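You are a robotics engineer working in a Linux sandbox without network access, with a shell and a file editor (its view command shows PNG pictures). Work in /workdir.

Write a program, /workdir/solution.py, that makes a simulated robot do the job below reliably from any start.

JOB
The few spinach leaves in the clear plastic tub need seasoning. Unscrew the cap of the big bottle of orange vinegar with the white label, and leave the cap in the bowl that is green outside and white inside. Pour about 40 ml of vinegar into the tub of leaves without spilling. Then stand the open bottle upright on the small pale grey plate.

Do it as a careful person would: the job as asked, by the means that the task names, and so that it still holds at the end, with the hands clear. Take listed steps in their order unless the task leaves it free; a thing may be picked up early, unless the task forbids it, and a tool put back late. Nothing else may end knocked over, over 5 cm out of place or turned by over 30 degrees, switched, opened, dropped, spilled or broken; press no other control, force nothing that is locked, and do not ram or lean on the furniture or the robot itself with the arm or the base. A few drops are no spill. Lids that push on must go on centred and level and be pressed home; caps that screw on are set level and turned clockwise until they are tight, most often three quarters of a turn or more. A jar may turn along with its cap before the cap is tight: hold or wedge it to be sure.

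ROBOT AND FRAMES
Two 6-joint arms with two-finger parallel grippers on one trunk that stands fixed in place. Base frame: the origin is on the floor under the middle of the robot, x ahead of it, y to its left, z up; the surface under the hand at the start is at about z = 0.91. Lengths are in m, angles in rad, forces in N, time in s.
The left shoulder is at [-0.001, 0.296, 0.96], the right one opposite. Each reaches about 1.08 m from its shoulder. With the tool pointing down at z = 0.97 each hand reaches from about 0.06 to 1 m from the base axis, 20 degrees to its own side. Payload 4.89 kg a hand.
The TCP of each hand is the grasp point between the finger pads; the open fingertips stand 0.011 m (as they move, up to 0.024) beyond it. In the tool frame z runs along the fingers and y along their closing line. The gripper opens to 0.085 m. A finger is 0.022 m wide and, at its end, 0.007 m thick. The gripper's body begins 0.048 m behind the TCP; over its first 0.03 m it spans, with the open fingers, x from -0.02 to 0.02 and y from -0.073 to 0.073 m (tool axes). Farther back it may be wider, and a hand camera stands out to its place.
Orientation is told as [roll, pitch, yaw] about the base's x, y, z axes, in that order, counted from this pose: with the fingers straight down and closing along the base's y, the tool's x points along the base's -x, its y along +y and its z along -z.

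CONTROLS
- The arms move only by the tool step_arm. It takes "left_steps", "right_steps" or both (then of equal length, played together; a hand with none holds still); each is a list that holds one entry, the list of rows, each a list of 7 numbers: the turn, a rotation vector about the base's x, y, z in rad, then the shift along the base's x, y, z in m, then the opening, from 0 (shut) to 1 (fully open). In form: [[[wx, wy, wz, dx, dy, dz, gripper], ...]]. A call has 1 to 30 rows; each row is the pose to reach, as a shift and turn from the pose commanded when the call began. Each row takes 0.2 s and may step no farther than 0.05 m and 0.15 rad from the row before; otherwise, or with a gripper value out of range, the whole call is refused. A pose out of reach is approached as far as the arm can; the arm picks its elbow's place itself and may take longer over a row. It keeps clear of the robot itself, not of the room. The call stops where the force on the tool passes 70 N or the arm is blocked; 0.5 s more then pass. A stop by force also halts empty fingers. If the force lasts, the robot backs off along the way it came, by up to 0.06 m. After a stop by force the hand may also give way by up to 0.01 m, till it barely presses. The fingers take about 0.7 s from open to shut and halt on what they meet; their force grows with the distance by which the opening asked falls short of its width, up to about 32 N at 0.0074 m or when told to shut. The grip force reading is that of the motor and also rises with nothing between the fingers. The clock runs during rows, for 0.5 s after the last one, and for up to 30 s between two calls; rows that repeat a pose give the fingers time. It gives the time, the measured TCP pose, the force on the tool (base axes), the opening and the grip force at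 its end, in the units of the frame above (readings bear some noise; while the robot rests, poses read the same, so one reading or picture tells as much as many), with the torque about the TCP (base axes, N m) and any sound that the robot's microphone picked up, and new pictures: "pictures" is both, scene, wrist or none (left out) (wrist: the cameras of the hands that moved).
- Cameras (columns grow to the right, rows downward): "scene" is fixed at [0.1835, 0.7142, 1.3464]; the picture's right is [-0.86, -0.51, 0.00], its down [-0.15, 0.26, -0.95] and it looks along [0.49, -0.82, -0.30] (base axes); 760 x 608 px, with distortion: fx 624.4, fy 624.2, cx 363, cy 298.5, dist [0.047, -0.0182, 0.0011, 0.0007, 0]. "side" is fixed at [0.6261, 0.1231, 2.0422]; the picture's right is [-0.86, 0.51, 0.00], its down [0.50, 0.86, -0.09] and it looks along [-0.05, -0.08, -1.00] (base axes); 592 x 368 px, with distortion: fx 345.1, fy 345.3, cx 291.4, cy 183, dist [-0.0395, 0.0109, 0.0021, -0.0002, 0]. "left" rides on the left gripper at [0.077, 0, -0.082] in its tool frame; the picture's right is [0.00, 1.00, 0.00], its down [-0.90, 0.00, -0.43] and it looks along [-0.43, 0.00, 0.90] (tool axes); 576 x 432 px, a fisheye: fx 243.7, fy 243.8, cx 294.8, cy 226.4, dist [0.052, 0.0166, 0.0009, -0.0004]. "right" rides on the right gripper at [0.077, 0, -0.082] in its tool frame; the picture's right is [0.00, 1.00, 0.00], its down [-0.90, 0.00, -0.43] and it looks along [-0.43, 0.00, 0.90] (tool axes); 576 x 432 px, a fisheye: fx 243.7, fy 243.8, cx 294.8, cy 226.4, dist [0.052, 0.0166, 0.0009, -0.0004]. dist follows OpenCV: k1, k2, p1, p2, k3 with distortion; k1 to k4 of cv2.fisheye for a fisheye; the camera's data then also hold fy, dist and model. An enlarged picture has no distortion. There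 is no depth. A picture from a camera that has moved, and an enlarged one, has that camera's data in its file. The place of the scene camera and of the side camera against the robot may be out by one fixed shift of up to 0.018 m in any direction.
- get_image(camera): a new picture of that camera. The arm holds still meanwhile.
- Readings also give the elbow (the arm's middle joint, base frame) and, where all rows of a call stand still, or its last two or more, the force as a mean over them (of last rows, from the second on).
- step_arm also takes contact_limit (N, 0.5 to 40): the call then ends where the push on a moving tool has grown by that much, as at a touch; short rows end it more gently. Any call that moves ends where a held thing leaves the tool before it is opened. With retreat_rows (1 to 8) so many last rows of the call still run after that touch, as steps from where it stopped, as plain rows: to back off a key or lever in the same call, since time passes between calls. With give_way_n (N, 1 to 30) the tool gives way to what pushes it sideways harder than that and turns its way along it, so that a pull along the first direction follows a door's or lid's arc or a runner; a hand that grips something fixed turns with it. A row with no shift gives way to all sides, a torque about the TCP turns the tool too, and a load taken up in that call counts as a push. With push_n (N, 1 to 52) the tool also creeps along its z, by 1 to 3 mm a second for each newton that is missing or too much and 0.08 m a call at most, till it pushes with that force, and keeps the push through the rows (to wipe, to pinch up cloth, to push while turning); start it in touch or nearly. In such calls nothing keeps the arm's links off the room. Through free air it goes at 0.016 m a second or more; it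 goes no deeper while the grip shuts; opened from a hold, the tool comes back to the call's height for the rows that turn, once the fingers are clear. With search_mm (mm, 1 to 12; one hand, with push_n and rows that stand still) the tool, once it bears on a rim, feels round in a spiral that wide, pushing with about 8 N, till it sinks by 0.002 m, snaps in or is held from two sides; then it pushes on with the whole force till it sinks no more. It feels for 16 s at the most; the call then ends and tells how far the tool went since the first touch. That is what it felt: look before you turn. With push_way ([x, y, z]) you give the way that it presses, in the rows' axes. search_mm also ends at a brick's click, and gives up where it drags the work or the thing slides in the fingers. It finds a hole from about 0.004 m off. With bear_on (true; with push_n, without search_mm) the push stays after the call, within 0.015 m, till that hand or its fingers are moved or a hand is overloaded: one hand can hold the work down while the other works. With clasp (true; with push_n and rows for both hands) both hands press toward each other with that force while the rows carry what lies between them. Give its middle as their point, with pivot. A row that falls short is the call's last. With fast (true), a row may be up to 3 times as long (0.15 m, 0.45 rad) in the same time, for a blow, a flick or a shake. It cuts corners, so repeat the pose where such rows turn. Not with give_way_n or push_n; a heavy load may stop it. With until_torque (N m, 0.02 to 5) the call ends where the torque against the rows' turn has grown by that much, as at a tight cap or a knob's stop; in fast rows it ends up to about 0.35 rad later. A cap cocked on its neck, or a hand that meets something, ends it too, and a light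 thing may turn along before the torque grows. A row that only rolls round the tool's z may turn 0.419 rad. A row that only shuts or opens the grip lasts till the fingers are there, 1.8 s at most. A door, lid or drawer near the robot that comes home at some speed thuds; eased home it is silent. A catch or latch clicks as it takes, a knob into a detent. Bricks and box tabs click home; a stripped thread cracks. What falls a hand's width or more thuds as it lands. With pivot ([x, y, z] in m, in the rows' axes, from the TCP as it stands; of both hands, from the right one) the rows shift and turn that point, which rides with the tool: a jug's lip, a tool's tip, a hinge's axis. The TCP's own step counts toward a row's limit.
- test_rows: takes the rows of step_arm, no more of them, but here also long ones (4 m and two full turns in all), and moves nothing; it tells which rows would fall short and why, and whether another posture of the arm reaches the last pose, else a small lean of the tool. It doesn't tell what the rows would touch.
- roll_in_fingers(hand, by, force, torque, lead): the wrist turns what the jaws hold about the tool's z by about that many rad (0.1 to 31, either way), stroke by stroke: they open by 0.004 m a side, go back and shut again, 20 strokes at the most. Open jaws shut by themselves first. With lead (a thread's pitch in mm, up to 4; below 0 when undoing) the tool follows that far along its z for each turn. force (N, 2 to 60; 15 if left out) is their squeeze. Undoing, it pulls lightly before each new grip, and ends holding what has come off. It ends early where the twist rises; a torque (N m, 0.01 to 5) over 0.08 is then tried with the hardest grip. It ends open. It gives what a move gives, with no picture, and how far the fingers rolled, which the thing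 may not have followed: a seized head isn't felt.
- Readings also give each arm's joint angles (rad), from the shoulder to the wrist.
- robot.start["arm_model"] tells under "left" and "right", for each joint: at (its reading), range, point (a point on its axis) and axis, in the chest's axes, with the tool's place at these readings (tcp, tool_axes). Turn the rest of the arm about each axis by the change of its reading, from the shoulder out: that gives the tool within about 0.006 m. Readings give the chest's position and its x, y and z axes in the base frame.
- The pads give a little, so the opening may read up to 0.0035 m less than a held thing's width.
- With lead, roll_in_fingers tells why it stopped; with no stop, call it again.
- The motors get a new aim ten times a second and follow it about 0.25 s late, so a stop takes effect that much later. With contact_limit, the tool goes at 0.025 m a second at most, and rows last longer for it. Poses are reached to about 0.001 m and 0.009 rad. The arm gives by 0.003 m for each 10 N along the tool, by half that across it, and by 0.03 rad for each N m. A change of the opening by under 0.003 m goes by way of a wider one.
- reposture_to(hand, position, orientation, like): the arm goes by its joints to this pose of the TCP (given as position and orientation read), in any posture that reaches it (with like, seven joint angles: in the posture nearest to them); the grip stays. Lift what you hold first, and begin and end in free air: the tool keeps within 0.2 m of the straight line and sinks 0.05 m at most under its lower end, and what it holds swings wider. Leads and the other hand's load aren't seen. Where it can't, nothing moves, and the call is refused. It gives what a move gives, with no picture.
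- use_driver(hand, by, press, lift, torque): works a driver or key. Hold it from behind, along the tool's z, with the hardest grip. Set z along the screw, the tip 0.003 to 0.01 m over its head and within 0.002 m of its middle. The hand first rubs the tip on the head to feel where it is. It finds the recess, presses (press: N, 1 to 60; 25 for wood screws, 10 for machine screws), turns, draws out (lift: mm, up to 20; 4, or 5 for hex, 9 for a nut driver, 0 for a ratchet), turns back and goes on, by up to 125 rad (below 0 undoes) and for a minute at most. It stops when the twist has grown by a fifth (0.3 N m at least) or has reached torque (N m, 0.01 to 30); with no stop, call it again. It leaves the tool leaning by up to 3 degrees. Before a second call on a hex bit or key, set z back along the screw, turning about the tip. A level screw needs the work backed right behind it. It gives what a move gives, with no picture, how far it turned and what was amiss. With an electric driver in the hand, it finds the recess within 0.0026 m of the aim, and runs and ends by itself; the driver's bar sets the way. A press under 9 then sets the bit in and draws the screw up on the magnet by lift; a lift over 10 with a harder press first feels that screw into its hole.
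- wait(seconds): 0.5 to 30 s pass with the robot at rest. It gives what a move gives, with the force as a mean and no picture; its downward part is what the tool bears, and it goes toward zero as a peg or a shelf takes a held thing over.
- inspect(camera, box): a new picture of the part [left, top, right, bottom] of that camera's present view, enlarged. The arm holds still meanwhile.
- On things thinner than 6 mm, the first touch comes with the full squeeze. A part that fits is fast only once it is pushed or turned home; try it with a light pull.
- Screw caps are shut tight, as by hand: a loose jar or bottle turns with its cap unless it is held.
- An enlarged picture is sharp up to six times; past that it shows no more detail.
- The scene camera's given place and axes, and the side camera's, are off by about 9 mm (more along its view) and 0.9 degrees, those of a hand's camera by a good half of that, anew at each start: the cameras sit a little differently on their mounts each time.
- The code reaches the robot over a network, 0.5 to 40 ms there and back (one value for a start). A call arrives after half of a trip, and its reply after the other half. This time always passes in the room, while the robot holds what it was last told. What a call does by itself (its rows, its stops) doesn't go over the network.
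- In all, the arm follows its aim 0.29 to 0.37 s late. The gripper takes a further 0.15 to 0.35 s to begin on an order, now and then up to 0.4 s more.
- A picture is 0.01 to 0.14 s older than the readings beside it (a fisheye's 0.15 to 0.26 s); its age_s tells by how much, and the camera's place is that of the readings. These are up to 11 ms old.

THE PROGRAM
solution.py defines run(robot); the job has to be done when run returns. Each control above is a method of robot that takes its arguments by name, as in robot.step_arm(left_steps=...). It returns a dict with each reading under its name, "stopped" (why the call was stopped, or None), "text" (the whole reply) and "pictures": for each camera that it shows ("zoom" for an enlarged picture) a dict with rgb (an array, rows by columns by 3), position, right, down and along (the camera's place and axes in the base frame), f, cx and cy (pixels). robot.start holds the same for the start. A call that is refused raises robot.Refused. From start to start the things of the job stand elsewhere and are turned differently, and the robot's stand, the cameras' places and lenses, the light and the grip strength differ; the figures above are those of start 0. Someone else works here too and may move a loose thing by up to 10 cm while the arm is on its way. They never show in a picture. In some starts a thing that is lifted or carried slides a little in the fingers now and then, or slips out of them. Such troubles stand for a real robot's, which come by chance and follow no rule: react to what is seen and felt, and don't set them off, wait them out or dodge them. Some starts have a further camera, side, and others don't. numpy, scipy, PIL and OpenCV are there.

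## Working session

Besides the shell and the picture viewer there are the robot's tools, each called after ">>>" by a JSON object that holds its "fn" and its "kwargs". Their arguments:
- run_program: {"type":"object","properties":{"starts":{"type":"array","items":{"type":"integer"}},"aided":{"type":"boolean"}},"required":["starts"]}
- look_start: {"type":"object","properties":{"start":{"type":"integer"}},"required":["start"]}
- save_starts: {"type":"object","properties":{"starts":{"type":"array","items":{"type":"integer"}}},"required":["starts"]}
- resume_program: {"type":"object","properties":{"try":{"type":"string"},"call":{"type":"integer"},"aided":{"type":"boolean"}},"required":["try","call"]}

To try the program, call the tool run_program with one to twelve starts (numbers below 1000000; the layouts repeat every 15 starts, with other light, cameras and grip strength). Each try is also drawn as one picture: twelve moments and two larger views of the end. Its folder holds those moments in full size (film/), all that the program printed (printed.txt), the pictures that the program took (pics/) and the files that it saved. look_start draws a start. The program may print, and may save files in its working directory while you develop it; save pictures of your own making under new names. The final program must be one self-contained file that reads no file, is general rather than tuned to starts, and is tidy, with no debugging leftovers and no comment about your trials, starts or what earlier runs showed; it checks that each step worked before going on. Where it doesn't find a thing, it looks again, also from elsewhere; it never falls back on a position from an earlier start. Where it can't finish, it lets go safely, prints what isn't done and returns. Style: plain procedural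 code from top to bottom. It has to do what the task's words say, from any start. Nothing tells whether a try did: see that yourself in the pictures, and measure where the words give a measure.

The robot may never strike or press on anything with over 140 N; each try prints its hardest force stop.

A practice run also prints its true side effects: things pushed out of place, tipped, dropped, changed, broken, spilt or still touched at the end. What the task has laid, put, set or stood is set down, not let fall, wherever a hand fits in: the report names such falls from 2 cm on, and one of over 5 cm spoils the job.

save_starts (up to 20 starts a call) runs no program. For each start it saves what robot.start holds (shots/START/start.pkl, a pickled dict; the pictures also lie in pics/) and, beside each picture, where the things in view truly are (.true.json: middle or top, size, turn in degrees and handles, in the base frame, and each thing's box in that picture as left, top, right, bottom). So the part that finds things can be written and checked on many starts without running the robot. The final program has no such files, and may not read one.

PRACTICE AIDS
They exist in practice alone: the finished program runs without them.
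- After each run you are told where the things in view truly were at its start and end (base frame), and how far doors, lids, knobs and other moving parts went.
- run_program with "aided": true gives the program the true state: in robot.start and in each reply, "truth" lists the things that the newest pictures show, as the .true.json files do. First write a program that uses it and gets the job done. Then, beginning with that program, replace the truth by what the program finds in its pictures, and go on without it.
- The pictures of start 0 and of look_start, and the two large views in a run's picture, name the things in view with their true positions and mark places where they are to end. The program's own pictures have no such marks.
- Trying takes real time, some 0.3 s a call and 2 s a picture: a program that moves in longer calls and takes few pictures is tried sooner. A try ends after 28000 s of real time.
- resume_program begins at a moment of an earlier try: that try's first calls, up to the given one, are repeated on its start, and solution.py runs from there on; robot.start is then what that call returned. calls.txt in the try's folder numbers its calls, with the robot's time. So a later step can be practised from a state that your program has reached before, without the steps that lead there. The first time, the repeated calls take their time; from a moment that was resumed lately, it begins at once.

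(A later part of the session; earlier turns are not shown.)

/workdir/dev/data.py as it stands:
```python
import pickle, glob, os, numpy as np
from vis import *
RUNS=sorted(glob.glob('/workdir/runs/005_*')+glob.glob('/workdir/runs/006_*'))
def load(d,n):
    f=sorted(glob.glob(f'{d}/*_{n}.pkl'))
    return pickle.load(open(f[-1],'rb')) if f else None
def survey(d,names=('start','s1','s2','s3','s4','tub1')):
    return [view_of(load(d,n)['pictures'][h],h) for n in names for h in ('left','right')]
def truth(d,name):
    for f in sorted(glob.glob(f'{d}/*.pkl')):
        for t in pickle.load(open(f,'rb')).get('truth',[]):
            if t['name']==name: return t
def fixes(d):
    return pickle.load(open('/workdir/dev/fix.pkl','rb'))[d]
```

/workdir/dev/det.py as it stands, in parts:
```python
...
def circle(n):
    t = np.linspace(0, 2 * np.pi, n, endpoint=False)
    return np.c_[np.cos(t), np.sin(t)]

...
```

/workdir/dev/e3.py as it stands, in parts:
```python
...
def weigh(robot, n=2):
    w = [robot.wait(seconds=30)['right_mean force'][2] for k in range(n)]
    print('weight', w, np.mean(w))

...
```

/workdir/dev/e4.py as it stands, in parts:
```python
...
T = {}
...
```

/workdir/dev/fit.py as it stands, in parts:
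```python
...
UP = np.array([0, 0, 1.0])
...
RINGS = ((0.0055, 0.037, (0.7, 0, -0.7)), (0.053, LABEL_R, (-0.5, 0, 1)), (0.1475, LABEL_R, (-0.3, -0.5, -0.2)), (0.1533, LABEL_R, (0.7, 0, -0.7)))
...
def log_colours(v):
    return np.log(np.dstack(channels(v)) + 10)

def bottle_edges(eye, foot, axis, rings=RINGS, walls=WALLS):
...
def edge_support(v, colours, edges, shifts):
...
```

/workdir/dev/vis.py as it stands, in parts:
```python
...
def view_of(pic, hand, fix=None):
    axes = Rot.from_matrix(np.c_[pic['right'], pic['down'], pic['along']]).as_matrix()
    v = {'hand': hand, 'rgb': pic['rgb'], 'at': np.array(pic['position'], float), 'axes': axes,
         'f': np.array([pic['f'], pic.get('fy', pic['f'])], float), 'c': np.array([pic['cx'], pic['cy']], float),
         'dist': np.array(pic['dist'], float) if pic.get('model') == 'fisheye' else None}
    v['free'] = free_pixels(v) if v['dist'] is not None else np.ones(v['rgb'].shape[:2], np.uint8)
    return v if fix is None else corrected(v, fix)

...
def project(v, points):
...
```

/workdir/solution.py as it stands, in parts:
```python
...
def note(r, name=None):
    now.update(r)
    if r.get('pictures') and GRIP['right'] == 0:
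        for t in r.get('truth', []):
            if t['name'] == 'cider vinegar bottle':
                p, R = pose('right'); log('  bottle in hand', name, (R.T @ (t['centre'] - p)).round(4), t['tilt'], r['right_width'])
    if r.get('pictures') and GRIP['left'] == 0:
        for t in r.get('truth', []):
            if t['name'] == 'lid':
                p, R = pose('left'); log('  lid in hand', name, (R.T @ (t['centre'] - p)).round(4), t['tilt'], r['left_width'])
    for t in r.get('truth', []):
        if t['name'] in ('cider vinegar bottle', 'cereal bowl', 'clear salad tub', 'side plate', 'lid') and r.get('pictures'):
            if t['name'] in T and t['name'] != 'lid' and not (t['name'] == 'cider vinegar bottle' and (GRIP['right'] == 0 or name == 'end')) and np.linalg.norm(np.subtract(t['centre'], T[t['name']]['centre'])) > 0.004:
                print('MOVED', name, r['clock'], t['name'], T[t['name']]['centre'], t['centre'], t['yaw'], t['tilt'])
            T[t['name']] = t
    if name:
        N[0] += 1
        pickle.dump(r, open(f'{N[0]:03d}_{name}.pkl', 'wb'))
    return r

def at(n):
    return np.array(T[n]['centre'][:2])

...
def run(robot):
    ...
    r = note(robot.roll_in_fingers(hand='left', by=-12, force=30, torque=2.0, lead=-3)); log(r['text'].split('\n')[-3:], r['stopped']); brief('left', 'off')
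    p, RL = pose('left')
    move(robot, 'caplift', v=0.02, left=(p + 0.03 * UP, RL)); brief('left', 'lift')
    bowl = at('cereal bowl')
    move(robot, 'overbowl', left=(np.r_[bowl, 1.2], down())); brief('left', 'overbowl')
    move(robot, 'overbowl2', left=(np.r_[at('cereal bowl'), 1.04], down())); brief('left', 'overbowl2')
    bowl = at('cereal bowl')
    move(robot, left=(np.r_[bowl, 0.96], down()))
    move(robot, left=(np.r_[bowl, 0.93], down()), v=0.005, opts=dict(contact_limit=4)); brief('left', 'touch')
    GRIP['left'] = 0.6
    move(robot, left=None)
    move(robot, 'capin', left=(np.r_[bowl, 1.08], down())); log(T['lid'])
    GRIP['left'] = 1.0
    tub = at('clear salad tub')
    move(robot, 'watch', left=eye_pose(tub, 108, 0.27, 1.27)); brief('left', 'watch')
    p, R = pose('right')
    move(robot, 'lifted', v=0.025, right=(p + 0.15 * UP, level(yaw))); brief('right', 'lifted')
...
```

View /workdir/dev/v.png

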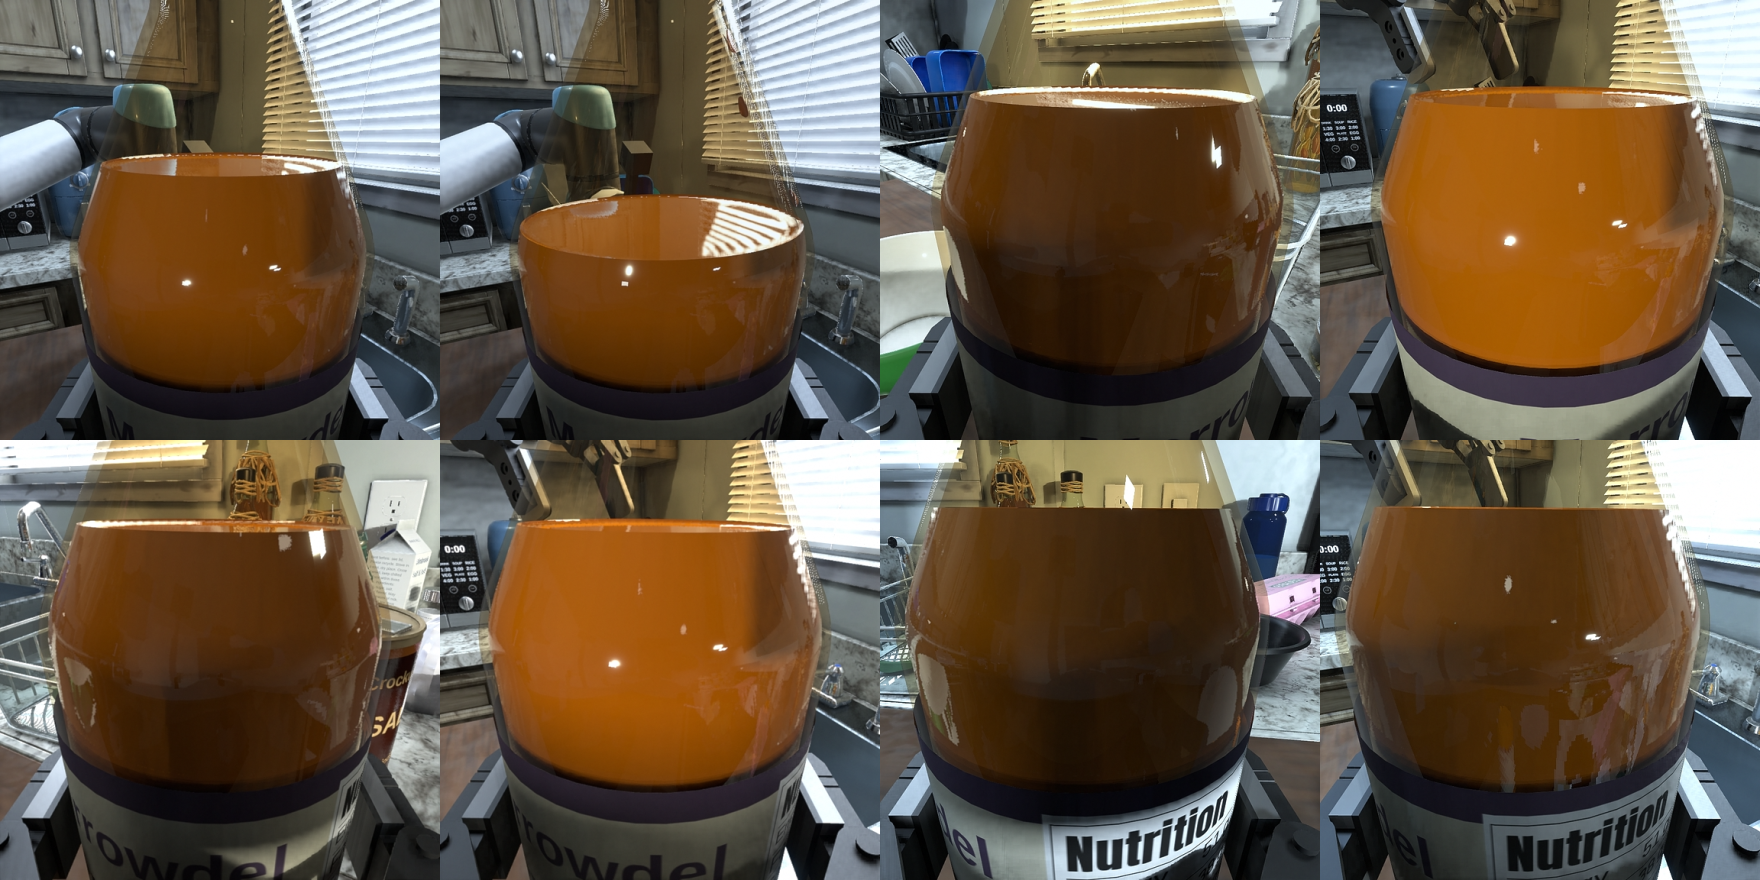

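```bash
cd /workdir/dev; cat >> fit.py <<'EOF'

INNER_H = np.array([0.004, 0.168, 0.176, 0.1925, 0.224, 0.246])
INNER_R = np.array([0.0365, 0.0365, 0.035, 0.0288, 0.0125, 0.0125])

def read_level(v, foot, axis):
    colours = log_colours(v)
    slides = np.arange(-0.03, 0.03, 0.0002)
    total, seen = edge_support(v, colours, bottle_edges(v['at'], foot, axis, RINGS[2:], ()), slides[:, None] * axis)
    band = (total / np.maximum(seen, 30))
    foot = foot + slides[band.argmax()] * axis
    to = (v['at'] - foot) * [1, 1, 0]
    to /= np.linalg.norm(to)
    a = np.linspace(-1, 1, 60)[:, None]
    arc = np.cos(a) * to + np.sin(a) * np.cross(UP, to)
    heights = np.arange(0.16, 0.21, 0.0001)
    scores = []
    for h in heights:
        r = np.interp(h, INNER_H, INNER_R)
        edges = [(foot + h * axis + way * r * arc, UP, (-0.8, 0.5, 0.3)) for way in (1, -1)]
        scores.append([edge_support(v, colours, [e], np.zeros((1, 3)))[0][0] / 60 for e in edges])
    return heights, np.array(scores), slides[band.argmax()], band.max()
EOF
cat > t8.py <<'EOF'
from fit import *
from data import *
import time
R0=np.diag([-1.,1,-1])
def one(z,r,fix,name):
    v=view_of(z['pictures']['zoom'],'right',fix)
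    p=np.array(r['right_position']); R=Rot.from_euler('xyz',r['right_orientation']).as_matrix()@R0
    t=time.time()
    hs,sc,s,b=read_level(v,p-0.12*R[:,0],R[:,0])
    print(name,'slide %.4f %.2f'%(s,b),'front %.4f %.2f back %.4f %.2f sum %.4f %.2f'%(hs[sc[:,0].argmax()],sc[:,0].max(),hs[sc[:,1].argmax()],sc[:,1].max(),hs[sc.sum(1).argmax()],sc.sum(1).max()),round(time.time()-t,2))
for d in RUNS[:3]:
    one(load(d,'lv0'),load(d,'shut'),fixes(d)['right'],d[-7:]+' lv0')
    one(load(d,'lv1'),load(d,'over'),fixes(d)['right'],d[-7:]+' lv1')
r=pickle.load(open('/workdir/runs/004_start0/015_r.pkl','rb'))
print(r.keys(), {k:(list(p.keys())) for k,p in r['pictures'].items()})
for f in ('002_rz','016_rz'):
    one(pickle.load(open(f'/workdir/runs/004_start0/{f}.pkl','rb')),r,np.zeros(6),f)
EOF
python t8.py; cat kin.py | head -60
```

```text
_start1 lv0 slide -0.0000 0.12 front 0.1919 0.32 back 0.1902 0.46 sum 0.1902 0.47 0.29
_start1 lv1 slide 0.0002 0.19 front 0.1920 0.33 back 0.1920 0.45 sum 0.1920 0.78 0.26
start14 lv0 slide 0.0018 0.16 front 0.1922 0.18 back 0.1909 0.34 sum 0.1922 0.40 0.26
start14 lv1 slide 0.0030 0.15 front 0.1910 0.28 back 0.1909 0.45 sum 0.1909 0.72 0.25
_start6 lv0 slide 0.0004 0.24 front 0.1924 0.32 back 0.1923 0.41 sum 0.1924 0.69 0.26
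_start6 lv1 slide 0.0018 0.19 front 0.1912 0.33 back 0.1915 0.40 sum 0.1912 0.71 0.27
dict_keys(['stopped', 'text', 'taken', 'pictures']) {'right': ['position', 'right', 'down', 'along', 'f', 'cx', 'cy', 'fy', 'dist', 'model', 'age_s', 'rgb']}
import pickle, numpy as np
from scipy.spatial.transform import Rotation as Rot
from scipy.optimize import least_squares
S=pickle.load(open('/workdir/shots/0/start.pkl','rb'))
AM=S['arm_model']
def fk(h,q):
    m=AM[h]; R=np.eye(3); t=np.zeros(3); pts=[]
    for i in range(7):
        p=np.array(m['point'][i]); pts.append(R@p+t+[0,0,.96])
        a=np.array(m['axis'][i])
        if not a.any(): continue
        Ri=Rot.from_rotvec(a/np.linalg.norm(a)*(q[i]-m['at'][i])).as_matrix()
        t=t+R@(p-Ri@p); R=R@Ri
    return R@np.array(m['tcp'])+t+[0,0,.96], R@np.array(m['tool_axes']).T, pts
def ik(h,p,R,q0):
    idx=[0,1,3,4,5,6]
    def f(x):
        q=np.zeros(7); q[idx]=x
        pp,RR,_=fk(h,q)
        return np.r_[pp-p,0.3*Rot.from_matrix(RR@R.T).as_rotvec()]
    r=least_squares(f,np.array(q0)[idx])
    q=np.zeros(7); q[idx]=r.x
    return q,np.linalg.norm(r.fun)
def side(psi,pitch=0):
    z=np.array([np.cos(psi)*np.cos(pitch),np.sin(psi)*np.cos(pitch),-np.sin(pitch)])
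    y=np.cross(z,[0,0,1.]); y/=np.linalg.norm(y)
    return np.c_[np.cross(y,z),y,z]
if __name__=='__main__':
    np.set_printoptions(precision=3,suppress=True,linewidth=150)
    for B in [(.52,0),(.45,-.085),(.545,.2),(.64,.02),(.54,-.134),(.49,-.367),(.644,-.347),(.516,0.)]:
      for psi in [0,20,45]:
        for back in [0,.12]:
          R=side(np.radians(psi)); p=np.r_[B,1.03]-back*R[:,2]
          q,e=ik('right',p,R,[.3,.1,0,2.2,2.4,-1.57,0])
          print(B,psi,back,q,round(e,4),fk('right',q)[2][4])Traceback (most recent call last):
  File "/workdir/dev/t8.py", line 17, in <module>
    one(pickle.load(open(f'/workdir/runs/004_start0/{f}.pkl','rb')),r,np.zeros(6),f)
    ~~~^^^^^^^^^^^^^^^^^^^^^^^^^^^^^^^^^^^^^^^^^^^^^^^^^^^^^^^^^^^^^^^^^^^^^^^^^^^^^
  File "/workdir/dev/t8.py", line 7, in one
    p=np.array(r['right_position']); R=Rot.from_euler('xyz',r['right_orientation']).as_matrix()@R0
               ~^^^^^^^^^^^^^^^^^^
KeyError: 'right_position'
```

```bash
cd /workdir/dev; cat > t9.py <<'EOF'
from fit import *
from data import *
R0=np.diag([-1.,1,-1])
def hand(r): return np.array(r['right_position']), Rot.from_euler('xyz',r['right_orientation']).as_matrix()@R0
for d in RUNS[:3]:
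    for n in ('shut','lifted','over','tilt','plate1'):
        r=load(d,n); p,R=hand(r)
        for t in r['truth']:
            if t['name']=='cider vinegar bottle': print(d[-7:],n,(R.T@(t['centre']-p)).round(4),t['tilt'],'hand pitch %.2f'%np.degrees(R[2,2]),r['right_width'],r['right_grip_force'])
ims=[]
for d in RUNS[:3]:
    r=load(d,'over'); p,R=hand(r)
    v=view_of(r['pictures']['right'],'right',fixes(d)['right']); S=3
    im=cv2.resize(v['rgb'][:,:,::-1],None,fx=S,fy=S,interpolation=cv2.INTER_CUBIC); im=(255*(im/255.)**0.7).astype(np.uint8)
    foot=p-0.12*R[:,0]
    for h in np.arange(.12,.246,.002):
      for rr,col in ((np.interp(h,INNER_H,INNER_R)+0.002,(0,255,0)),):
        for e in bottle_edges(v['at'],foot,R[:,0],(),((h,h,rr,None),)):
            cv2.circle(im,tuple(((project(v,e[0][0])+0.5)*S-0.5).round().astype(int)),2,col,-1)
    for e in bottle_edges(v['at'],foot,R[:,0],RINGS[2:],()):
        for u in project(v,e[0]): cv2.circle(im,tuple(((u+0.5)*S-0.5).round().astype(int)),2,(0,255,255),-1)
    ims.append(im[0:1150,295*S-400:295*S+400])
cv2.imwrite('v.png',cv2.resize(np.hstack(ims),None,fx=0.7,fy=0.7,interpolation=cv2.INTER_AREA))
EOF
python t9.py
```

```text
_start1 shut [0.0019 0.0001 0.0011] 0 hand pitch 0.09 0.0768 32.1
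_start1 lifted [0.0019 0.0002 0.0016] 0 hand pitch -0.14 0.0768 31.7
_start1 over [ 0.0019 -0.0003  0.0012] 1 hand pitch 0.28 0.0768 32.2
_start1 tilt [ 0.0017 -0.0004  0.0014] 55 hand pitch -0.23 0.0768 32.5
_start1 plate1 [ 0.0018 -0.0002  0.0011] 1 hand pitch -0.05 0.0768 31.5
start14 shut [ 0.004  -0.0002  0.0003] 0 hand pitch -0.03 0.0761 31.8
start14 lifted [ 0.0041 -0.      0.0007] 0 hand pitch -0.04 0.0761 31.4
start14 over [ 0.0038 -0.0003  0.0009] 0 hand pitch 0.05 0.0761 31.8
start14 tilt [0.0042 0.0003 0.    ] 55 hand pitch -0.18 0.0761 31.8
start14 plate1 [ 0.0038 -0.0001  0.0002] 1 hand pitch -0.01 0.0761 32.4
_start6 shut [0.003  0.0001 0.0006] 0 hand pitch -0.03 0.074 37.0
_start6 lifted [ 0.0033 -0.0001  0.001 ] 1 hand pitch -0.22 0.074 36.6
_start6 over [0.003  0.0005 0.001 ] 1 hand pitch 0.38 0.074 37.1
_start6 tilt [0.0034 0.0002 0.0008] 54 hand pitch -0.32 0.074 37.1
_start6 plate1 [-0.0015 -0.0009  0.0011] 1 hand pitch -0.33 0.0736 36.5
```

View /workdir/dev/v.png

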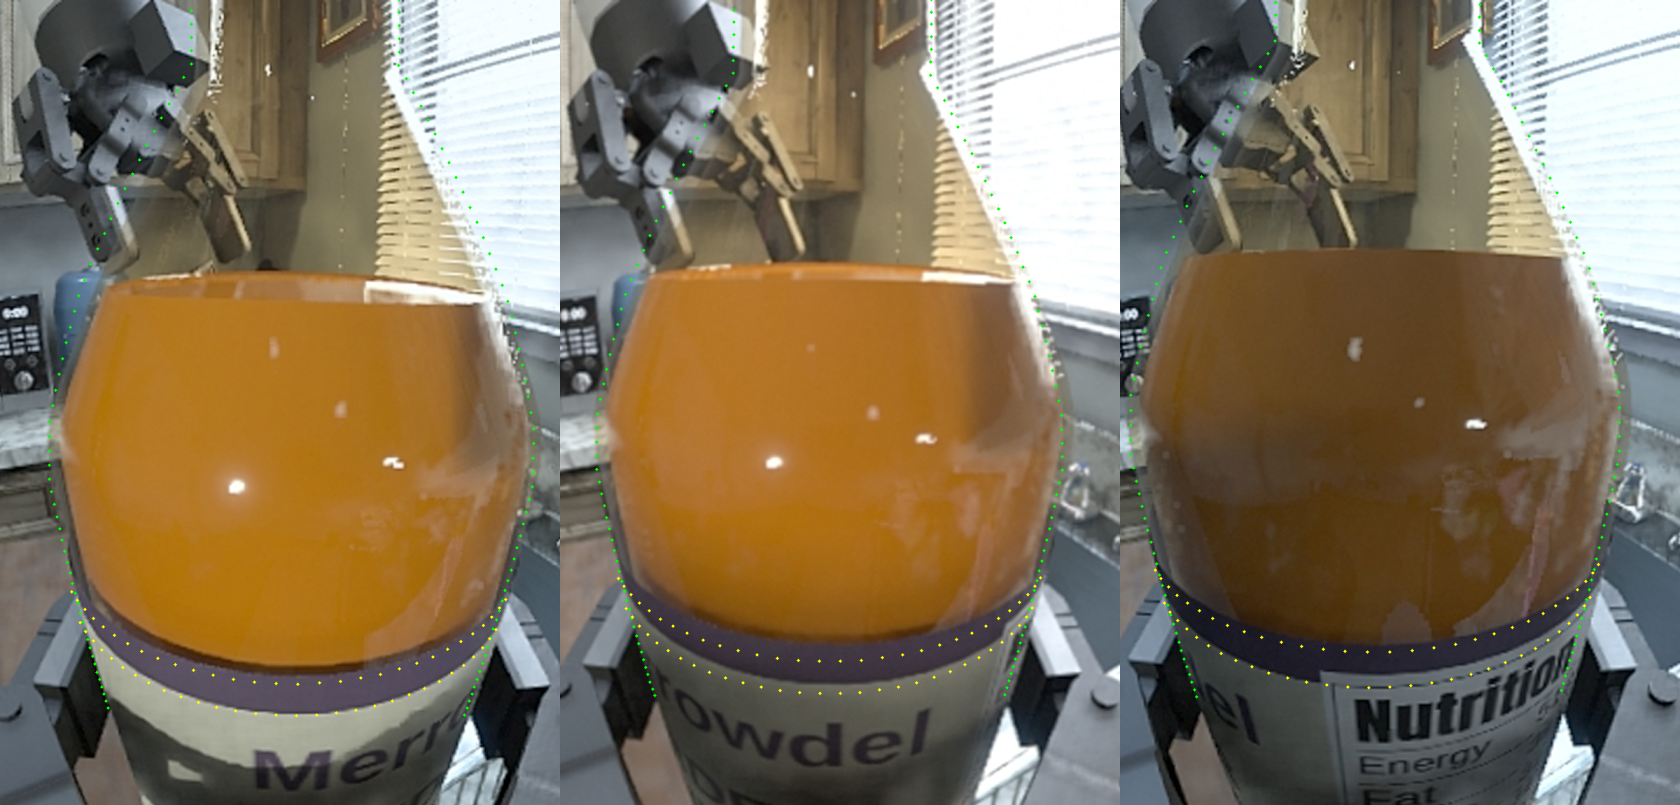

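```bash
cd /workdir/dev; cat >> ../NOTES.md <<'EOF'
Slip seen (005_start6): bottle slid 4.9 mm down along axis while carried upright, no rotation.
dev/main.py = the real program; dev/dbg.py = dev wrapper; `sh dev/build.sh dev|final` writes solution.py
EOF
cat > main.py <<'EOF'
"""Open the vinegar bottle, leave its cap in the bowl, pour 40 ml into the tub and stand the bottle on the plate.

The right hand holds the bottle from the side throughout. The left hand works the cap and otherwise serves as an eye.
All things are found in the pictures of the two hand cameras, and found anew before a hand closes in on them.
Lengths are in m and forces in N; angles are in degrees unless they go to the robot.
"""
import cv2
import numpy as np
from scipy.optimize import least_squares
from scipy.spatial.transform import Rotation as Rot

UP = np.array([0.0, 0.0, 1.0])
TABLE = 0.91
WORKTOP = (0.25, 1.15, -0.65, 0.75)
RIGHT_ARM_AXIS = np.array([0.06, -0.42])

BOWL_R, BOWL_H, BOWL_FLOOR = 0.074, 0.068, 0.008
PLATE_R, PLATE_H, PLATE_FLOOR = 0.099, 0.019, 0.005
TUB_HALF, TUB_H, TUB_CORNER = np.array([0.145, 0.085]), 0.085, 0.028

# The bottle, by height above its foot.
BOTTLE_R, BOTTLE_H, MOUTH_R = 0.0385, 0.246, 0.015
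CAP_R, CAP_TOP = 0.0173, 0.249
INSIDE_H = np.array([0.004, 0.168, 0.176, 0.1925, 0.224, BOTTLE_H])
INSIDE_R = np.array([0.0365, 0.0365, 0.035, 0.0288, 0.0125, 0.0125])
# Rings round it (foot, label, purple band): height, radius, change of log colour upward.
FOOT_RINGS = ((0.0055, 0.037, (0.7, 0, -0.7)), (0.053, 0.0395, (-0.5, 0, 1)))
BAND_RINGS = ((0.1475, 0.0395, (-0.3, -0.5, -0.2)), (0.1533, 0.0395, (0.7, 0, -0.7)))
# Its outline (vinegar, label, cap): two heights, radius, change of log colour outward (None: any change).
WALLS = ((0.009, 0.05, 0.0372, (-0.7, 0, 0.7)), (0.056, 0.15, 0.0395, None), (0.235, CAP_TOP, CAP_R, (0.3, 0.3, 0.3)))

GRIP_H = 0.12
CARRY_Z = TABLE + 0.28
POUR_ML, POUR_SLACK_ML = 40, 4
POUR_YAW = 65
POUR_HEAD = 2.6     # tilt beyond the brim angle that lets the wanted amount run out in POUR_ROWS
POUR_ROWS = 10

# Where the open fingers stand in a hand camera's picture.
FINGERS = np.array([(0, 432), (25, 395), (80, 333), (130, 320), (185, 253), (222, 253), (227, 310), (207, 365), (218, 383),
                    (368, 383), (380, 365), (363, 310), (368, 256), (405, 256), (460, 320), (510, 333), (562, 395), (576, 432)])

now = {}        # the newest readings
opening = {}    # the opening asked of each hand
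mounts = {}     # each hand camera's shift and turn on its mount
known = {}      # where the things were last seen, and what has been measured of the bottle


class Trouble(Exception):
    """A step did not work."""


# ---------------------------------------------------------------------------------------------------------- cameras

def view_of(picture, hand):
    view = {'hand': hand, 'rgb': picture['rgb'], 'at': np.array(picture['position'], float),
            'axes': Rot.from_matrix(np.c_[picture['right'], picture['down'], picture['along']]).as_matrix(),
            'f': np.array([picture['f'], picture.get('fy', picture['f'])], float),
            'c': np.array([picture['cx'], picture['cy']], float),
            'dist': picture['dist'] if picture.get('model') == 'fisheye' else None,
            'free': np.ones(picture['rgb'].shape[:2], np.uint8)}
    if view['dist'] is not None:
        view['free'][:] = 0
        cv2.circle(view['free'], (int(picture['cx']), int(picture['cy'])), int(1.17 * picture['f']), 1, -1)
        cv2.fillPoly(view['free'], [FINGERS], 0)
    return view


def remounted(view, errors):
    error = errors[view['hand']]
    return {**view, 'at': view['at'] + view['axes'] @ error[:3], 'axes': view['axes'] @ Rot.from_rotvec(error[3:]).as_matrix()}


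def fisheye_gain(view, angle):
    return 1 + sum(k * np.minimum(angle, 1.6) ** (2 * n + 2) for n, k in enumerate(view['dist']))


def project(view, points):
    q = (points - view['at']) @ view['axes']
    if view['dist'] is None:
        return view['c'] + view['f'] * q[..., :2] / np.maximum(q[..., 2:], 1e-6)
    aside = np.hypot(q[..., 0], q[..., 1]) + 1e-12
    angle = np.arctan2(aside, q[..., 2])
    return view['c'] + view['f'] * q[..., :2] * (angle * fisheye_gain(view, angle) / aside)[..., None]


def rays(view, pixels):
    """Unit rays through pixels of a fisheye, in the camera's axes."""
    flat = (np.array(pixels, float) - view['c']) / view['f']
    angle = radius = np.hypot(flat[:, 0], flat[:, 1]) + 1e-12
    for _ in range(12):
        angle = radius / fisheye_gain(view, angle)
    return np.c_[flat * (np.sin(angle) / radius)[:, None], np.cos(angle)]


def sample(view, image, points):
    """The image's values at a 2-d array of points in the room, and whether the view shows each."""
    pixels = project(view, points).astype(np.float32)
    values = cv2.remap(image.astype(np.float32), pixels, None, cv2.INTER_LINEAR, borderMode=cv2.BORDER_REPLICATE)
    return values, cv2.remap(view['free'], pixels, None, cv2.INTER_NEAREST).astype(np.float32)


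def match_features(views):
    """Pairs of rays from two views that show the same spot of the room."""
    sift = cv2.SIFT_create(nfeatures=2500, contrastThreshold=0.02, enable_precise_upscale=True)
    found = []
    for view in views:
        keys, looks = sift.detectAndCompute(cv2.cvtColor(view['rgb'], cv2.COLOR_RGB2GRAY), view['free'])
        if len(keys) > 10:
            found.append((view, rays(view, [k.pt for k in keys]), np.sqrt(looks / (looks.sum(1, keepdims=True) + 1e-6))))
    matches = []
    for i, (one, rays_one, looks_one) in enumerate(found):
        for two, rays_two, looks_two in found[:i]:
            base = two['at'] - one['at']
            if np.linalg.norm(base) < 0.05:
                continue
            a, b = rays_one @ one['axes'].T, rays_two @ two['axes'].T
            na, nb = np.cross(base, a), np.cross(base, b)
            miss = np.abs(na @ b.T) / np.sqrt((na ** 2).sum(1)[:, None] + (nb ** 2).sum(1))
            gap = np.sqrt(np.maximum(0, 2 - 2 * looks_one @ looks_two.T))
            gap[(miss > 0.05) | (na @ nb.T < 0)] = 2
            best = gap.argmin(1)
            first, second = np.partition(gap, 1, axis=1)[:, :2].T
            good = (first < 0.75 * second) & (first < 0.45) & (gap.argmin(0)[best] == np.arange(len(best)))
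            matches.append((one, two, rays_one[good], rays_two[best[good]]))
    return matches


def calibrate(views):
    """How the hand cameras sit on their mounts: the errors that make matching rays meet. None if too few do."""
    matches = match_features(views)

    def misses(x):
        out = [0.1 * x]
        for one, two, a, b in matches:
            one, two = (remounted(view, {'left': x[:6], 'right': x[6:]}) for view in (one, two))
            a, b, base = a @ one['axes'].T, b @ two['axes'].T, two['at'] - one['at']
            na, nb = np.cross(base, a), np.cross(base, b)
            out.append((na * b).sum(1) / np.sqrt((na ** 2).sum(1) + (nb ** 2).sum(1)))
        return np.concatenate(out)

    x = np.zeros(12)
    for scale in (0.01, 0.004, 0.0015):
        x = least_squares(misses, x, loss='cauchy', f_scale=scale).x
    return {'left': x[:6], 'right': x[6:]} if (np.abs(misses(x)) < 0.003).sum() > 300 else None


# -------------------------------------------------------------------------------------------- finding things in views
# Each finder scores the places of an area (x from, x to, y from, y to) and returns the best with its score.

def ramp(x, low, high):
    return np.clip((x - low) / (high - low), 0, 1)


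def colours(view):
    return cv2.GaussianBlur(view['rgb'].astype(np.float32), (0, 0), 0.7)


def orange(view):
    r, g, b = cv2.split(colours(view))
    return ramp((r - b) / (r + 6), 0.45, 0.8) * ramp(g / (r + 1), 0.15, 0.3) * ramp(g / (r + 1), 0.9, 0.75)


def green(view):
    r, g, b = cv2.split(colours(view))
    return ramp((g - np.maximum(r, b)) / (g + 12), 0.06, 0.16)


def pale(view):
    r, _, b = cv2.split(colours(view))
    return ramp(np.minimum(r, b) / (np.maximum(r, b) + 12), 0.5, 0.68)


def around(xy, reach):
    return xy[0] - reach, xy[0] + reach, xy[1] - reach, xy[1] + reach


def grid(area, step, z, margin=0.0):
    x, y = np.meshgrid(np.arange(area[0] - margin, area[1] + margin, step), np.arange(area[2] - margin, area[3] + margin, step),
                       indexing='ij')
    return np.dstack([x, y, np.full_like(x, z)])


def circle(count):
    angles = np.linspace(0, 2 * np.pi, count, endpoint=False)
    return np.c_[np.cos(angles), np.sin(angles)]


def mean_at(image, offsets, step, weights=1.0):
    """For each cell of a grid, the weighted mean of the image at these offsets from it."""
    half = int(np.abs(offsets).max() / step) + 2
    kernel = np.zeros((2 * half + 1, 2 * half + 1), np.float32)
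    np.add.at(kernel, tuple(np.round(offsets.T / step).astype(int) + half), weights / len(offsets))
    return cv2.filter2D(image.astype(np.float32), -1, kernel, borderType=cv2.BORDER_CONSTANT)


def peak(scores, points):
    best = np.unravel_index(scores.argmax(), scores.shape)
    return points[best][:2].copy(), float(scores[best])


def find_dish(views, area, radius, height):
    """A round rim of this size at this height, plain and pale inside."""
    step = 0.002
    points = grid(area, step, TABLE + height, radius)
    sums = 0
    for view in views:
        flat, seen = sample(view, np.log(colours(view)[:, :, 2] + 12), points)
        seen = cv2.erode(seen, np.ones((3, 3)))
        slope = np.array(np.gradient(cv2.GaussianBlur(flat, (0, 0), 1.0)))
        gx, gy = slope * seen / np.sqrt((slope ** 2).sum(0) + 0.04 ** 2)
        plain = sample(view, pale(view), points)[0] * (seen - gx * gx - gy * gy)
        sums = sums + np.array([gx, gy, gx * gx - gy * gy, 2 * gx * gy, seen, plain])
    ring = circle(360)
    nx, ny = ring.T
    least = 0.6 * len(views) ** 0.5
    weights = (-0.3 * nx, -0.3 * ny, 0.7 * (nx * nx - ny * ny), 1.4 * nx * ny)
    rim = sum(mean_at(part, radius * ring, step, weight) for part, weight in zip(sums, weights))
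    rim /= np.maximum(mean_at(sums[4], radius * ring, step), least)
    band = np.vstack([share * radius * ring for share in (0.7, 0.78, 0.86)])
    inside = mean_at(sums[5], band, step) / np.maximum(mean_at(sums[4], band, step), least)
    return peak(rim * ramp(inside, 0.15, 0.5), points)


def find_bowl(views, area):
    return find_dish(views, area, BOWL_R, BOWL_H)


def find_plate(views, area):
    return find_dish(views, area, PLATE_R, PLATE_H)


def tub_rim():
    """Points of the tub's rim about its middle, and their normals."""
    corners = circle(88)[np.arange(88) % 22 > 0]
    points, normals = [np.sign(corners) * (TUB_HALF - TUB_CORNER) + TUB_CORNER * corners], [corners]
    for normal, spacing in (((1, 0), 0.001), ((-1, 0), 0.001), ((0, 1), 0.002), ((0, -1), 0.002)):
        way = np.abs(normal[::-1])
        along = np.arange(TUB_CORNER - TUB_HALF @ way, TUB_HALF @ way - TUB_CORNER, spacing)
        points.append(normal * TUB_HALF + along[:, None] * way)
        normals.append(np.tile(normal, (len(along), 1)))
    return np.vstack(points), np.vstack(normals)


def find_tub(views, area):
    """The bright line of the clear tub's rim, with a few green leaves inside. Its place is x, y and yaw."""
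    step = 0.002
    points = grid(area, step, TABLE + TUB_H, TUB_HALF[0])
    sums = 0
    for view in views:
        flat, seen = sample(view, np.log(view['rgb'][:, :, 1] + 12.0), points)
        flat, seen = cv2.GaussianBlur(flat, (0, 0), 1.2), cv2.erode(seen, np.ones((5, 5)))
        xx, yy, xy = (cv2.Sobel(flat, -1, dy, dx, scale=-0.25) for dx, dy in ((2, 0), (0, 2), (1, 1)))
        gain = seen * (xx + yy > 0) / np.sqrt(xx * xx + yy * yy + 2 * xy * xy + 0.015 ** 2)
        leaf, floor_seen = sample(view, green(view), points - (TUB_H - 0.008) * UP)
        sums = sums + np.array([(xx - yy) * gain, 2 * xy * gain, seen, leaf * floor_seen, floor_seen])
    straight, skew = (cv2.GaussianBlur(part / np.maximum(sums[2], len(views) ** 0.5), (0, 0), 0.8) for part in sums[:2])
    leaves = ramp(sums[3] / np.maximum(sums[4], 1), 0.3, 0.6)
    outline, normals = tub_rim()
    floor = grid((-0.12, 0.12, -0.065, 0.065), step / 2, 0).reshape(-1, 3)[:, :2]
    best = (None, -1.0)
    for yaw in np.arange(-90, 90, 1.5):
        spin = turn('z', yaw)[:2, :2].T
        nx, ny = (normals @ spin).T
        rim = mean_at(straight, outline @ spin, step, nx * nx - ny * ny) + mean_at(skew, outline @ spin, step, 2 * nx * ny)
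        share = mean_at(leaves, floor @ spin, step)
        middle, score = peak(rim * ramp(share, 0.005, 0.04) * ramp(share, 0.5, 0.3), points)
        if score > best[1]:
            best = (np.r_[middle, yaw], score)
    return best


def spot_bottle(views, area, floor):
    """Roughly: a column of the bottle's width that is orange below and above a label."""
    feet = grid(area, 0.006, floor)
    front, beside = [(0.036 * np.cos(a), 0.036 * np.sin(a)) for a in (-0.8, 0, 0.8)], [(0, -0.047), (0, 0.047)]
    sums = 0
    for view in views:
        toward = (view['at'] - feet) * [1, 1, 0]
        toward /= np.linalg.norm(toward, axis=2, keepdims=True) + 1e-9
        side = np.cross(toward, UP)
        tint = orange(view)
        parts = []
        for image, heights, spots in ((tint, (0.022,), front), (1 - tint, (0.065, 0.12), front),
                                      (tint, (0.158, 0.17), front), (1 - tint, (0.022, 0.165), beside)):
            got = [sample(view, image, feet + a * toward + b * side + h * UP) for h in heights for a, b in spots]
            parts.append(np.mean([(value * seen, seen) for value, seen in got], axis=0))
        sums = sums + np.array(parts)
    return peak(np.prod(sums[:, 0] / np.maximum(sums[:, 1], len(views) ** 0.5), axis=0), feet)


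def bottle_edges(eye, foot, axis, rings, walls=()):
    """The bottle's edges as seen from the eye: points, the way across them and the change of colour that way."""
    toward = eye - foot - (eye - foot) @ axis * axis
    far = np.linalg.norm(toward)
    toward /= far
    side = np.cross(axis, toward)
    edges = []
    for height, radius, change in rings:
        a = np.linspace(-0.85, 0.85, 30)[:, None] * np.arccos(min(radius / far, 1))
        edges.append((foot + height * axis + radius * (np.cos(a) * toward + np.sin(a) * side), axis, change))
    for low, high, radius, change in walls:
        for a in np.array([-1, 1]) * np.arccos(min(radius / far, 1)):
            out = np.cos(a) * toward + np.sin(a) * side
            edges.append((foot + np.linspace(low, high, 20)[:, None] * axis + radius * out, out, change))
    return edges


def edge_support(view, edges):
    """For each row of the edges' points: how well the picture shows them in sum, and how many it shows."""
    logs = np.log(colours(view) + 10)
    total = count = 0
    for points, across, change in edges:
        sight = points - view['at']
        pixel = (sight ** 2).sum(2) / (np.linalg.norm(np.cross(sight, across), axis=2) + 1e-9) / view['f'][0]
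        (ahead, seen), (behind, _) = (sample(view, logs, points + way * pixel[..., None] * across) for way in (1.2, -1.2))
        jump = np.abs(ahead - behind).mean(2) if change is None else (ahead - behind) @ change
        total, count = total + (seen * jump / (np.abs(jump) + 0.4)).sum(1), count + seen.sum(1)
    return np.array([total, count])


def shifted(edges, shifts):
    return [(points + shifts[:, None], across, change) for points, across, change in edges]


def find_bottle(views, area, floor=TABLE):
    """The upright bottle: roughly by its colours, then finely by its edges."""
    xy, rough = spot_bottle(views, area, floor)
    for reach, step in ((0.03, 0.0015), (0.003, 0.0004)):
        foot = np.r_[xy, floor]
        feet = grid(around(xy, reach), step, floor).reshape(-1, 3)
        total, count = sum(edge_support(view, shifted(bottle_edges(view['at'], foot, UP, FOOT_RINGS + BAND_RINGS, WALLS), feet - foot))
                           for view in views)
        xy, score = peak(total / np.maximum(count, 120), feet)
    return xy, score * ramp(rough, 0.01, 0.05)


def find_cap(views, area, floor=TABLE):
    """A dark spot of the cap's size with lighter ground on all sides."""
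    step = 0.002
    points = grid(area, step, floor + 0.012, 0.034)
    got = [sample(view, np.log(colours(view)[:, :, 0] + 12), points) for view in views]
    total, seen = np.sum([(light * seen, seen) for light, seen in got], axis=0)
    light = total / np.maximum(seen, 1)
    middle = mean_at(light, np.vstack([radius * circle(24) for radius in (0.005, 0.009, 0.012, 0.015)]), step)
    sides = np.sort([mean_at(light, np.vstack([0.027 * arc, 0.032 * arc]), step) for arc in np.split(circle(48), 8)], axis=0)
    whole = mean_at(seen > 0, np.vstack([0.015 * circle(24), 0.032 * circle(48)]), step) > 0.99
    return peak((sides[:3].mean(0) - middle) * whole, points)


FINDERS = {'bottle': (find_bottle, 0.17), 'bowl': (find_bowl, 0.5), 'plate': (find_plate, 0.4), 'tub': (find_tub, 0.26),
           'cap': (find_cap, 0.2)}


def find(name, views, area, *floor):
    """Where the views show the thing, or None."""
    finder, enough = FINDERS[name]
    place, score = finder(views, area, *floor)
    return place if score > enough else None


def read_gauge(view, position, axis):
    """For the bottle in the hand: the heights of the grip and of the vinegar above its foot. None if not clear."""
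    grips = np.arange(GRIP_H - 0.015, GRIP_H + 0.03, 0.0002)
    total, count = edge_support(view, shifted(bottle_edges(view['at'], position, axis, BAND_RINGS), -grips[:, None] * axis))
    band = total / np.maximum(count, 30)
    grip = grips[band.argmax()]
    toward = (view['at'] - position) * [1, 1, 0]
    toward /= np.linalg.norm(toward)
    a = np.linspace(-1, 1, 60)[:, None]
    levels = np.arange(0.165, 0.205, 0.0001)
    middles = (position + (levels[:, None] - grip) * axis)[:, None]
    arcs = np.interp(levels, INSIDE_H, INSIDE_R)[:, None, None] * (np.cos(a) * toward + np.sin(a) * np.cross(UP, toward))
    total, _ = edge_support(view, [(middles + way * arcs, UP, (-0.8, 0.5, 0.3)) for way in (1, -1)])
    surface = np.convolve(total / 60, np.hanning(11) / 5, 'same')
    return (grip, levels[surface.argmax()]) if band.max() > 0.06 and surface.max() > 0.15 else None


# ------------------------------------------------------------------------------------------------------ the vinegar

def millilitres(level=BOTTLE_H, tilt=0.0):
    """What the bottle holds: upright to this level, or tilted with the vinegar at its lip."""
    heights, slice_h = np.linspace(INSIDE_H[0], level, 1000, retstep=True)
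    radii = np.interp(heights, INSIDE_H, INSIDE_R)
    dry = np.clip((INSIDE_R[-1] - (BOTTLE_H - heights) / np.tan(np.radians(tilt))) / radii, -1, 1) if tilt else -1
    return (radii ** 2 * (np.arccos(dry) - dry * np.sqrt(1 - dry * dry))).sum() * slice_h * 1e6


def brim_angle(amount):
    """The tilt at which the bottle just keeps this many ml."""
    tilts = np.arange(88.0, 30.0, -0.5)
    return np.interp(amount, [millilitres(tilt=tilt) for tilt in tilts], tilts)


# ----------------------------------------------------------------------------------------------------------- moving

def turn(axes, degrees):
    return Rot.from_euler(axes, degrees, degrees=True).as_matrix()


def heading(degrees):
    return turn('z', degrees)[:, 0]


def down(yaw=0, pitch=0, roll=0):
    """Tool axes with the fingers down, turned from there."""
    return turn('xyz', [roll, pitch, yaw]) @ np.diag([-1.0, 1.0, -1.0])


def level(yaw, tilt=0):
    """Tool axes with the fingers level toward yaw and the camera on top; a tilt tips a held bottle to the right."""
    return down(yaw + 180, 90) @ turn('z', tilt)


def eye_on(xy, azimuth, distance, z):
    """The pose of a hand whose camera looks at xy from this side, distance and height."""
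    axes = down(azimuth - 180, 10 - np.degrees(np.arctan2(distance, z - TABLE - 0.02)))
    return np.r_[xy[:2], z] + distance * heading(azimuth) - axes @ [0.077, 0, -0.082], axes


def side_yaw(xy):
    """The yaw from which the right hand comes at xy with the least bent wrist and without cramping its arm."""
    yaws = np.arange(-60, 91, 2)
    cost = 0
    for back in (0.242, 0.352):
        wrist = np.array([xy - back * heading(yaw)[:2] - RIGHT_ARM_AXIS for yaw in yaws])
        far = np.linalg.norm(wrist, axis=1)
        bend = yaws - np.degrees(np.arctan2(wrist[:, 1], wrist[:, 0]) - np.arcsin(np.minimum(1, 0.134 / far)))
        cost = cost + (bend / 60) ** 4 + (bend / 200) ** 2 + (np.maximum(0, 0.33 - far) / 0.08) ** 2
    return yaws[cost.argmin()]


def pose(hand):
    roll, pitch, yaw = np.degrees(now[hand + '_orientation'])
    return np.array(now[hand + '_position'], float), down(yaw, pitch, roll)


def apart(a, b):
    return np.linalg.norm(a[:2] - b[:2])


def holds(hand):
    return opening[hand] == 0 and now[hand + '_width'] > 0.008


def rows_for(hand, poses):
    position, axes = pose(hand)
    rows = [np.r_[Rot.from_matrix(a @ axes.T).as_rotvec(), p - position, opening[hand]].tolist() for p, a in poses]
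    return {hand + '_steps': [rows]}


def reaches(robot, hand, poses):
    return 'short' not in robot.test_rows(**rows_for(hand, poses))['text']


def play(robot, hand, poses, touch=None):
    """Run the poses as rows. With touch (N), tells whether the hand met something; any other stop is trouble."""
    held = holds(hand)
    now.update(robot.step_arm(**rows_for(hand, poses), pictures='none', **({'contact_limit': touch} if touch else {})))
    if held and opening[hand] == 0 and not holds(hand):
        raise Trouble(f'the {hand} hand lost what it held')
    if now['stopped'] and not touch:
        raise Trouble(f'the {hand} arm was stopped: {now["stopped"]}')
    return bool(now['stopped'])


def move(robot, hand, position, axes=None, pace=1.0, touch=None):
    """Take the hand along a straight line. With touch (N), tells whether it met something on the way."""
    start, start_axes = pose(hand)
    swing = np.zeros(3) if axes is None else Rot.from_matrix(axes @ start_axes.T).as_rotvec()
    count = int(max(np.linalg.norm(position - start) / 0.044, np.linalg.norm(swing) / 0.13) / pace) + 1
    poses = [(start + share * (position - start), Rot.from_rotvec(share * swing).as_matrix() @ start_axes)
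             for share in np.arange(1, count + 1) / count]
    for first in range(0, count, 30):
        if play(robot, hand, poses[first:first + 30], touch):
            return True
    if np.linalg.norm(pose(hand)[0] - position) > 0.012:
        raise Trouble(f'the {hand} hand does not reach {np.round(position, 2)}')
    return False


def grip(robot, hand, share):
    opening[hand] = share
    play(robot, hand, [pose(hand)] * 2)


def rest(robot, seconds=0.5):
    now.update(robot.wait(seconds=seconds))


def upward_force(robot, hand):
    rest(robot)
    return now[hand + '_mean force'][2]


def lower(robot, hand, lowest, load):
    """Lower the hand until the ground bears this load, and return the hand's height there."""
    free = upward_force(robot, hand)
    xy = pose(hand)[0][:2]
    for _ in range(4):
        if not move(robot, hand, np.r_[xy, lowest], pace=0.09, touch=max(load, 3)):
            break
        for _ in range(5):
            if upward_force(robot, hand) - free > load:
                return pose(hand)[0][2]
            move(robot, hand, pose(hand)[0] - 0.0007 * UP)
    raise Trouble(f'the {hand} hand felt no ground')


# ---------------------------------------------------------------------------------------------------------- looking

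def snap(robot, hand):
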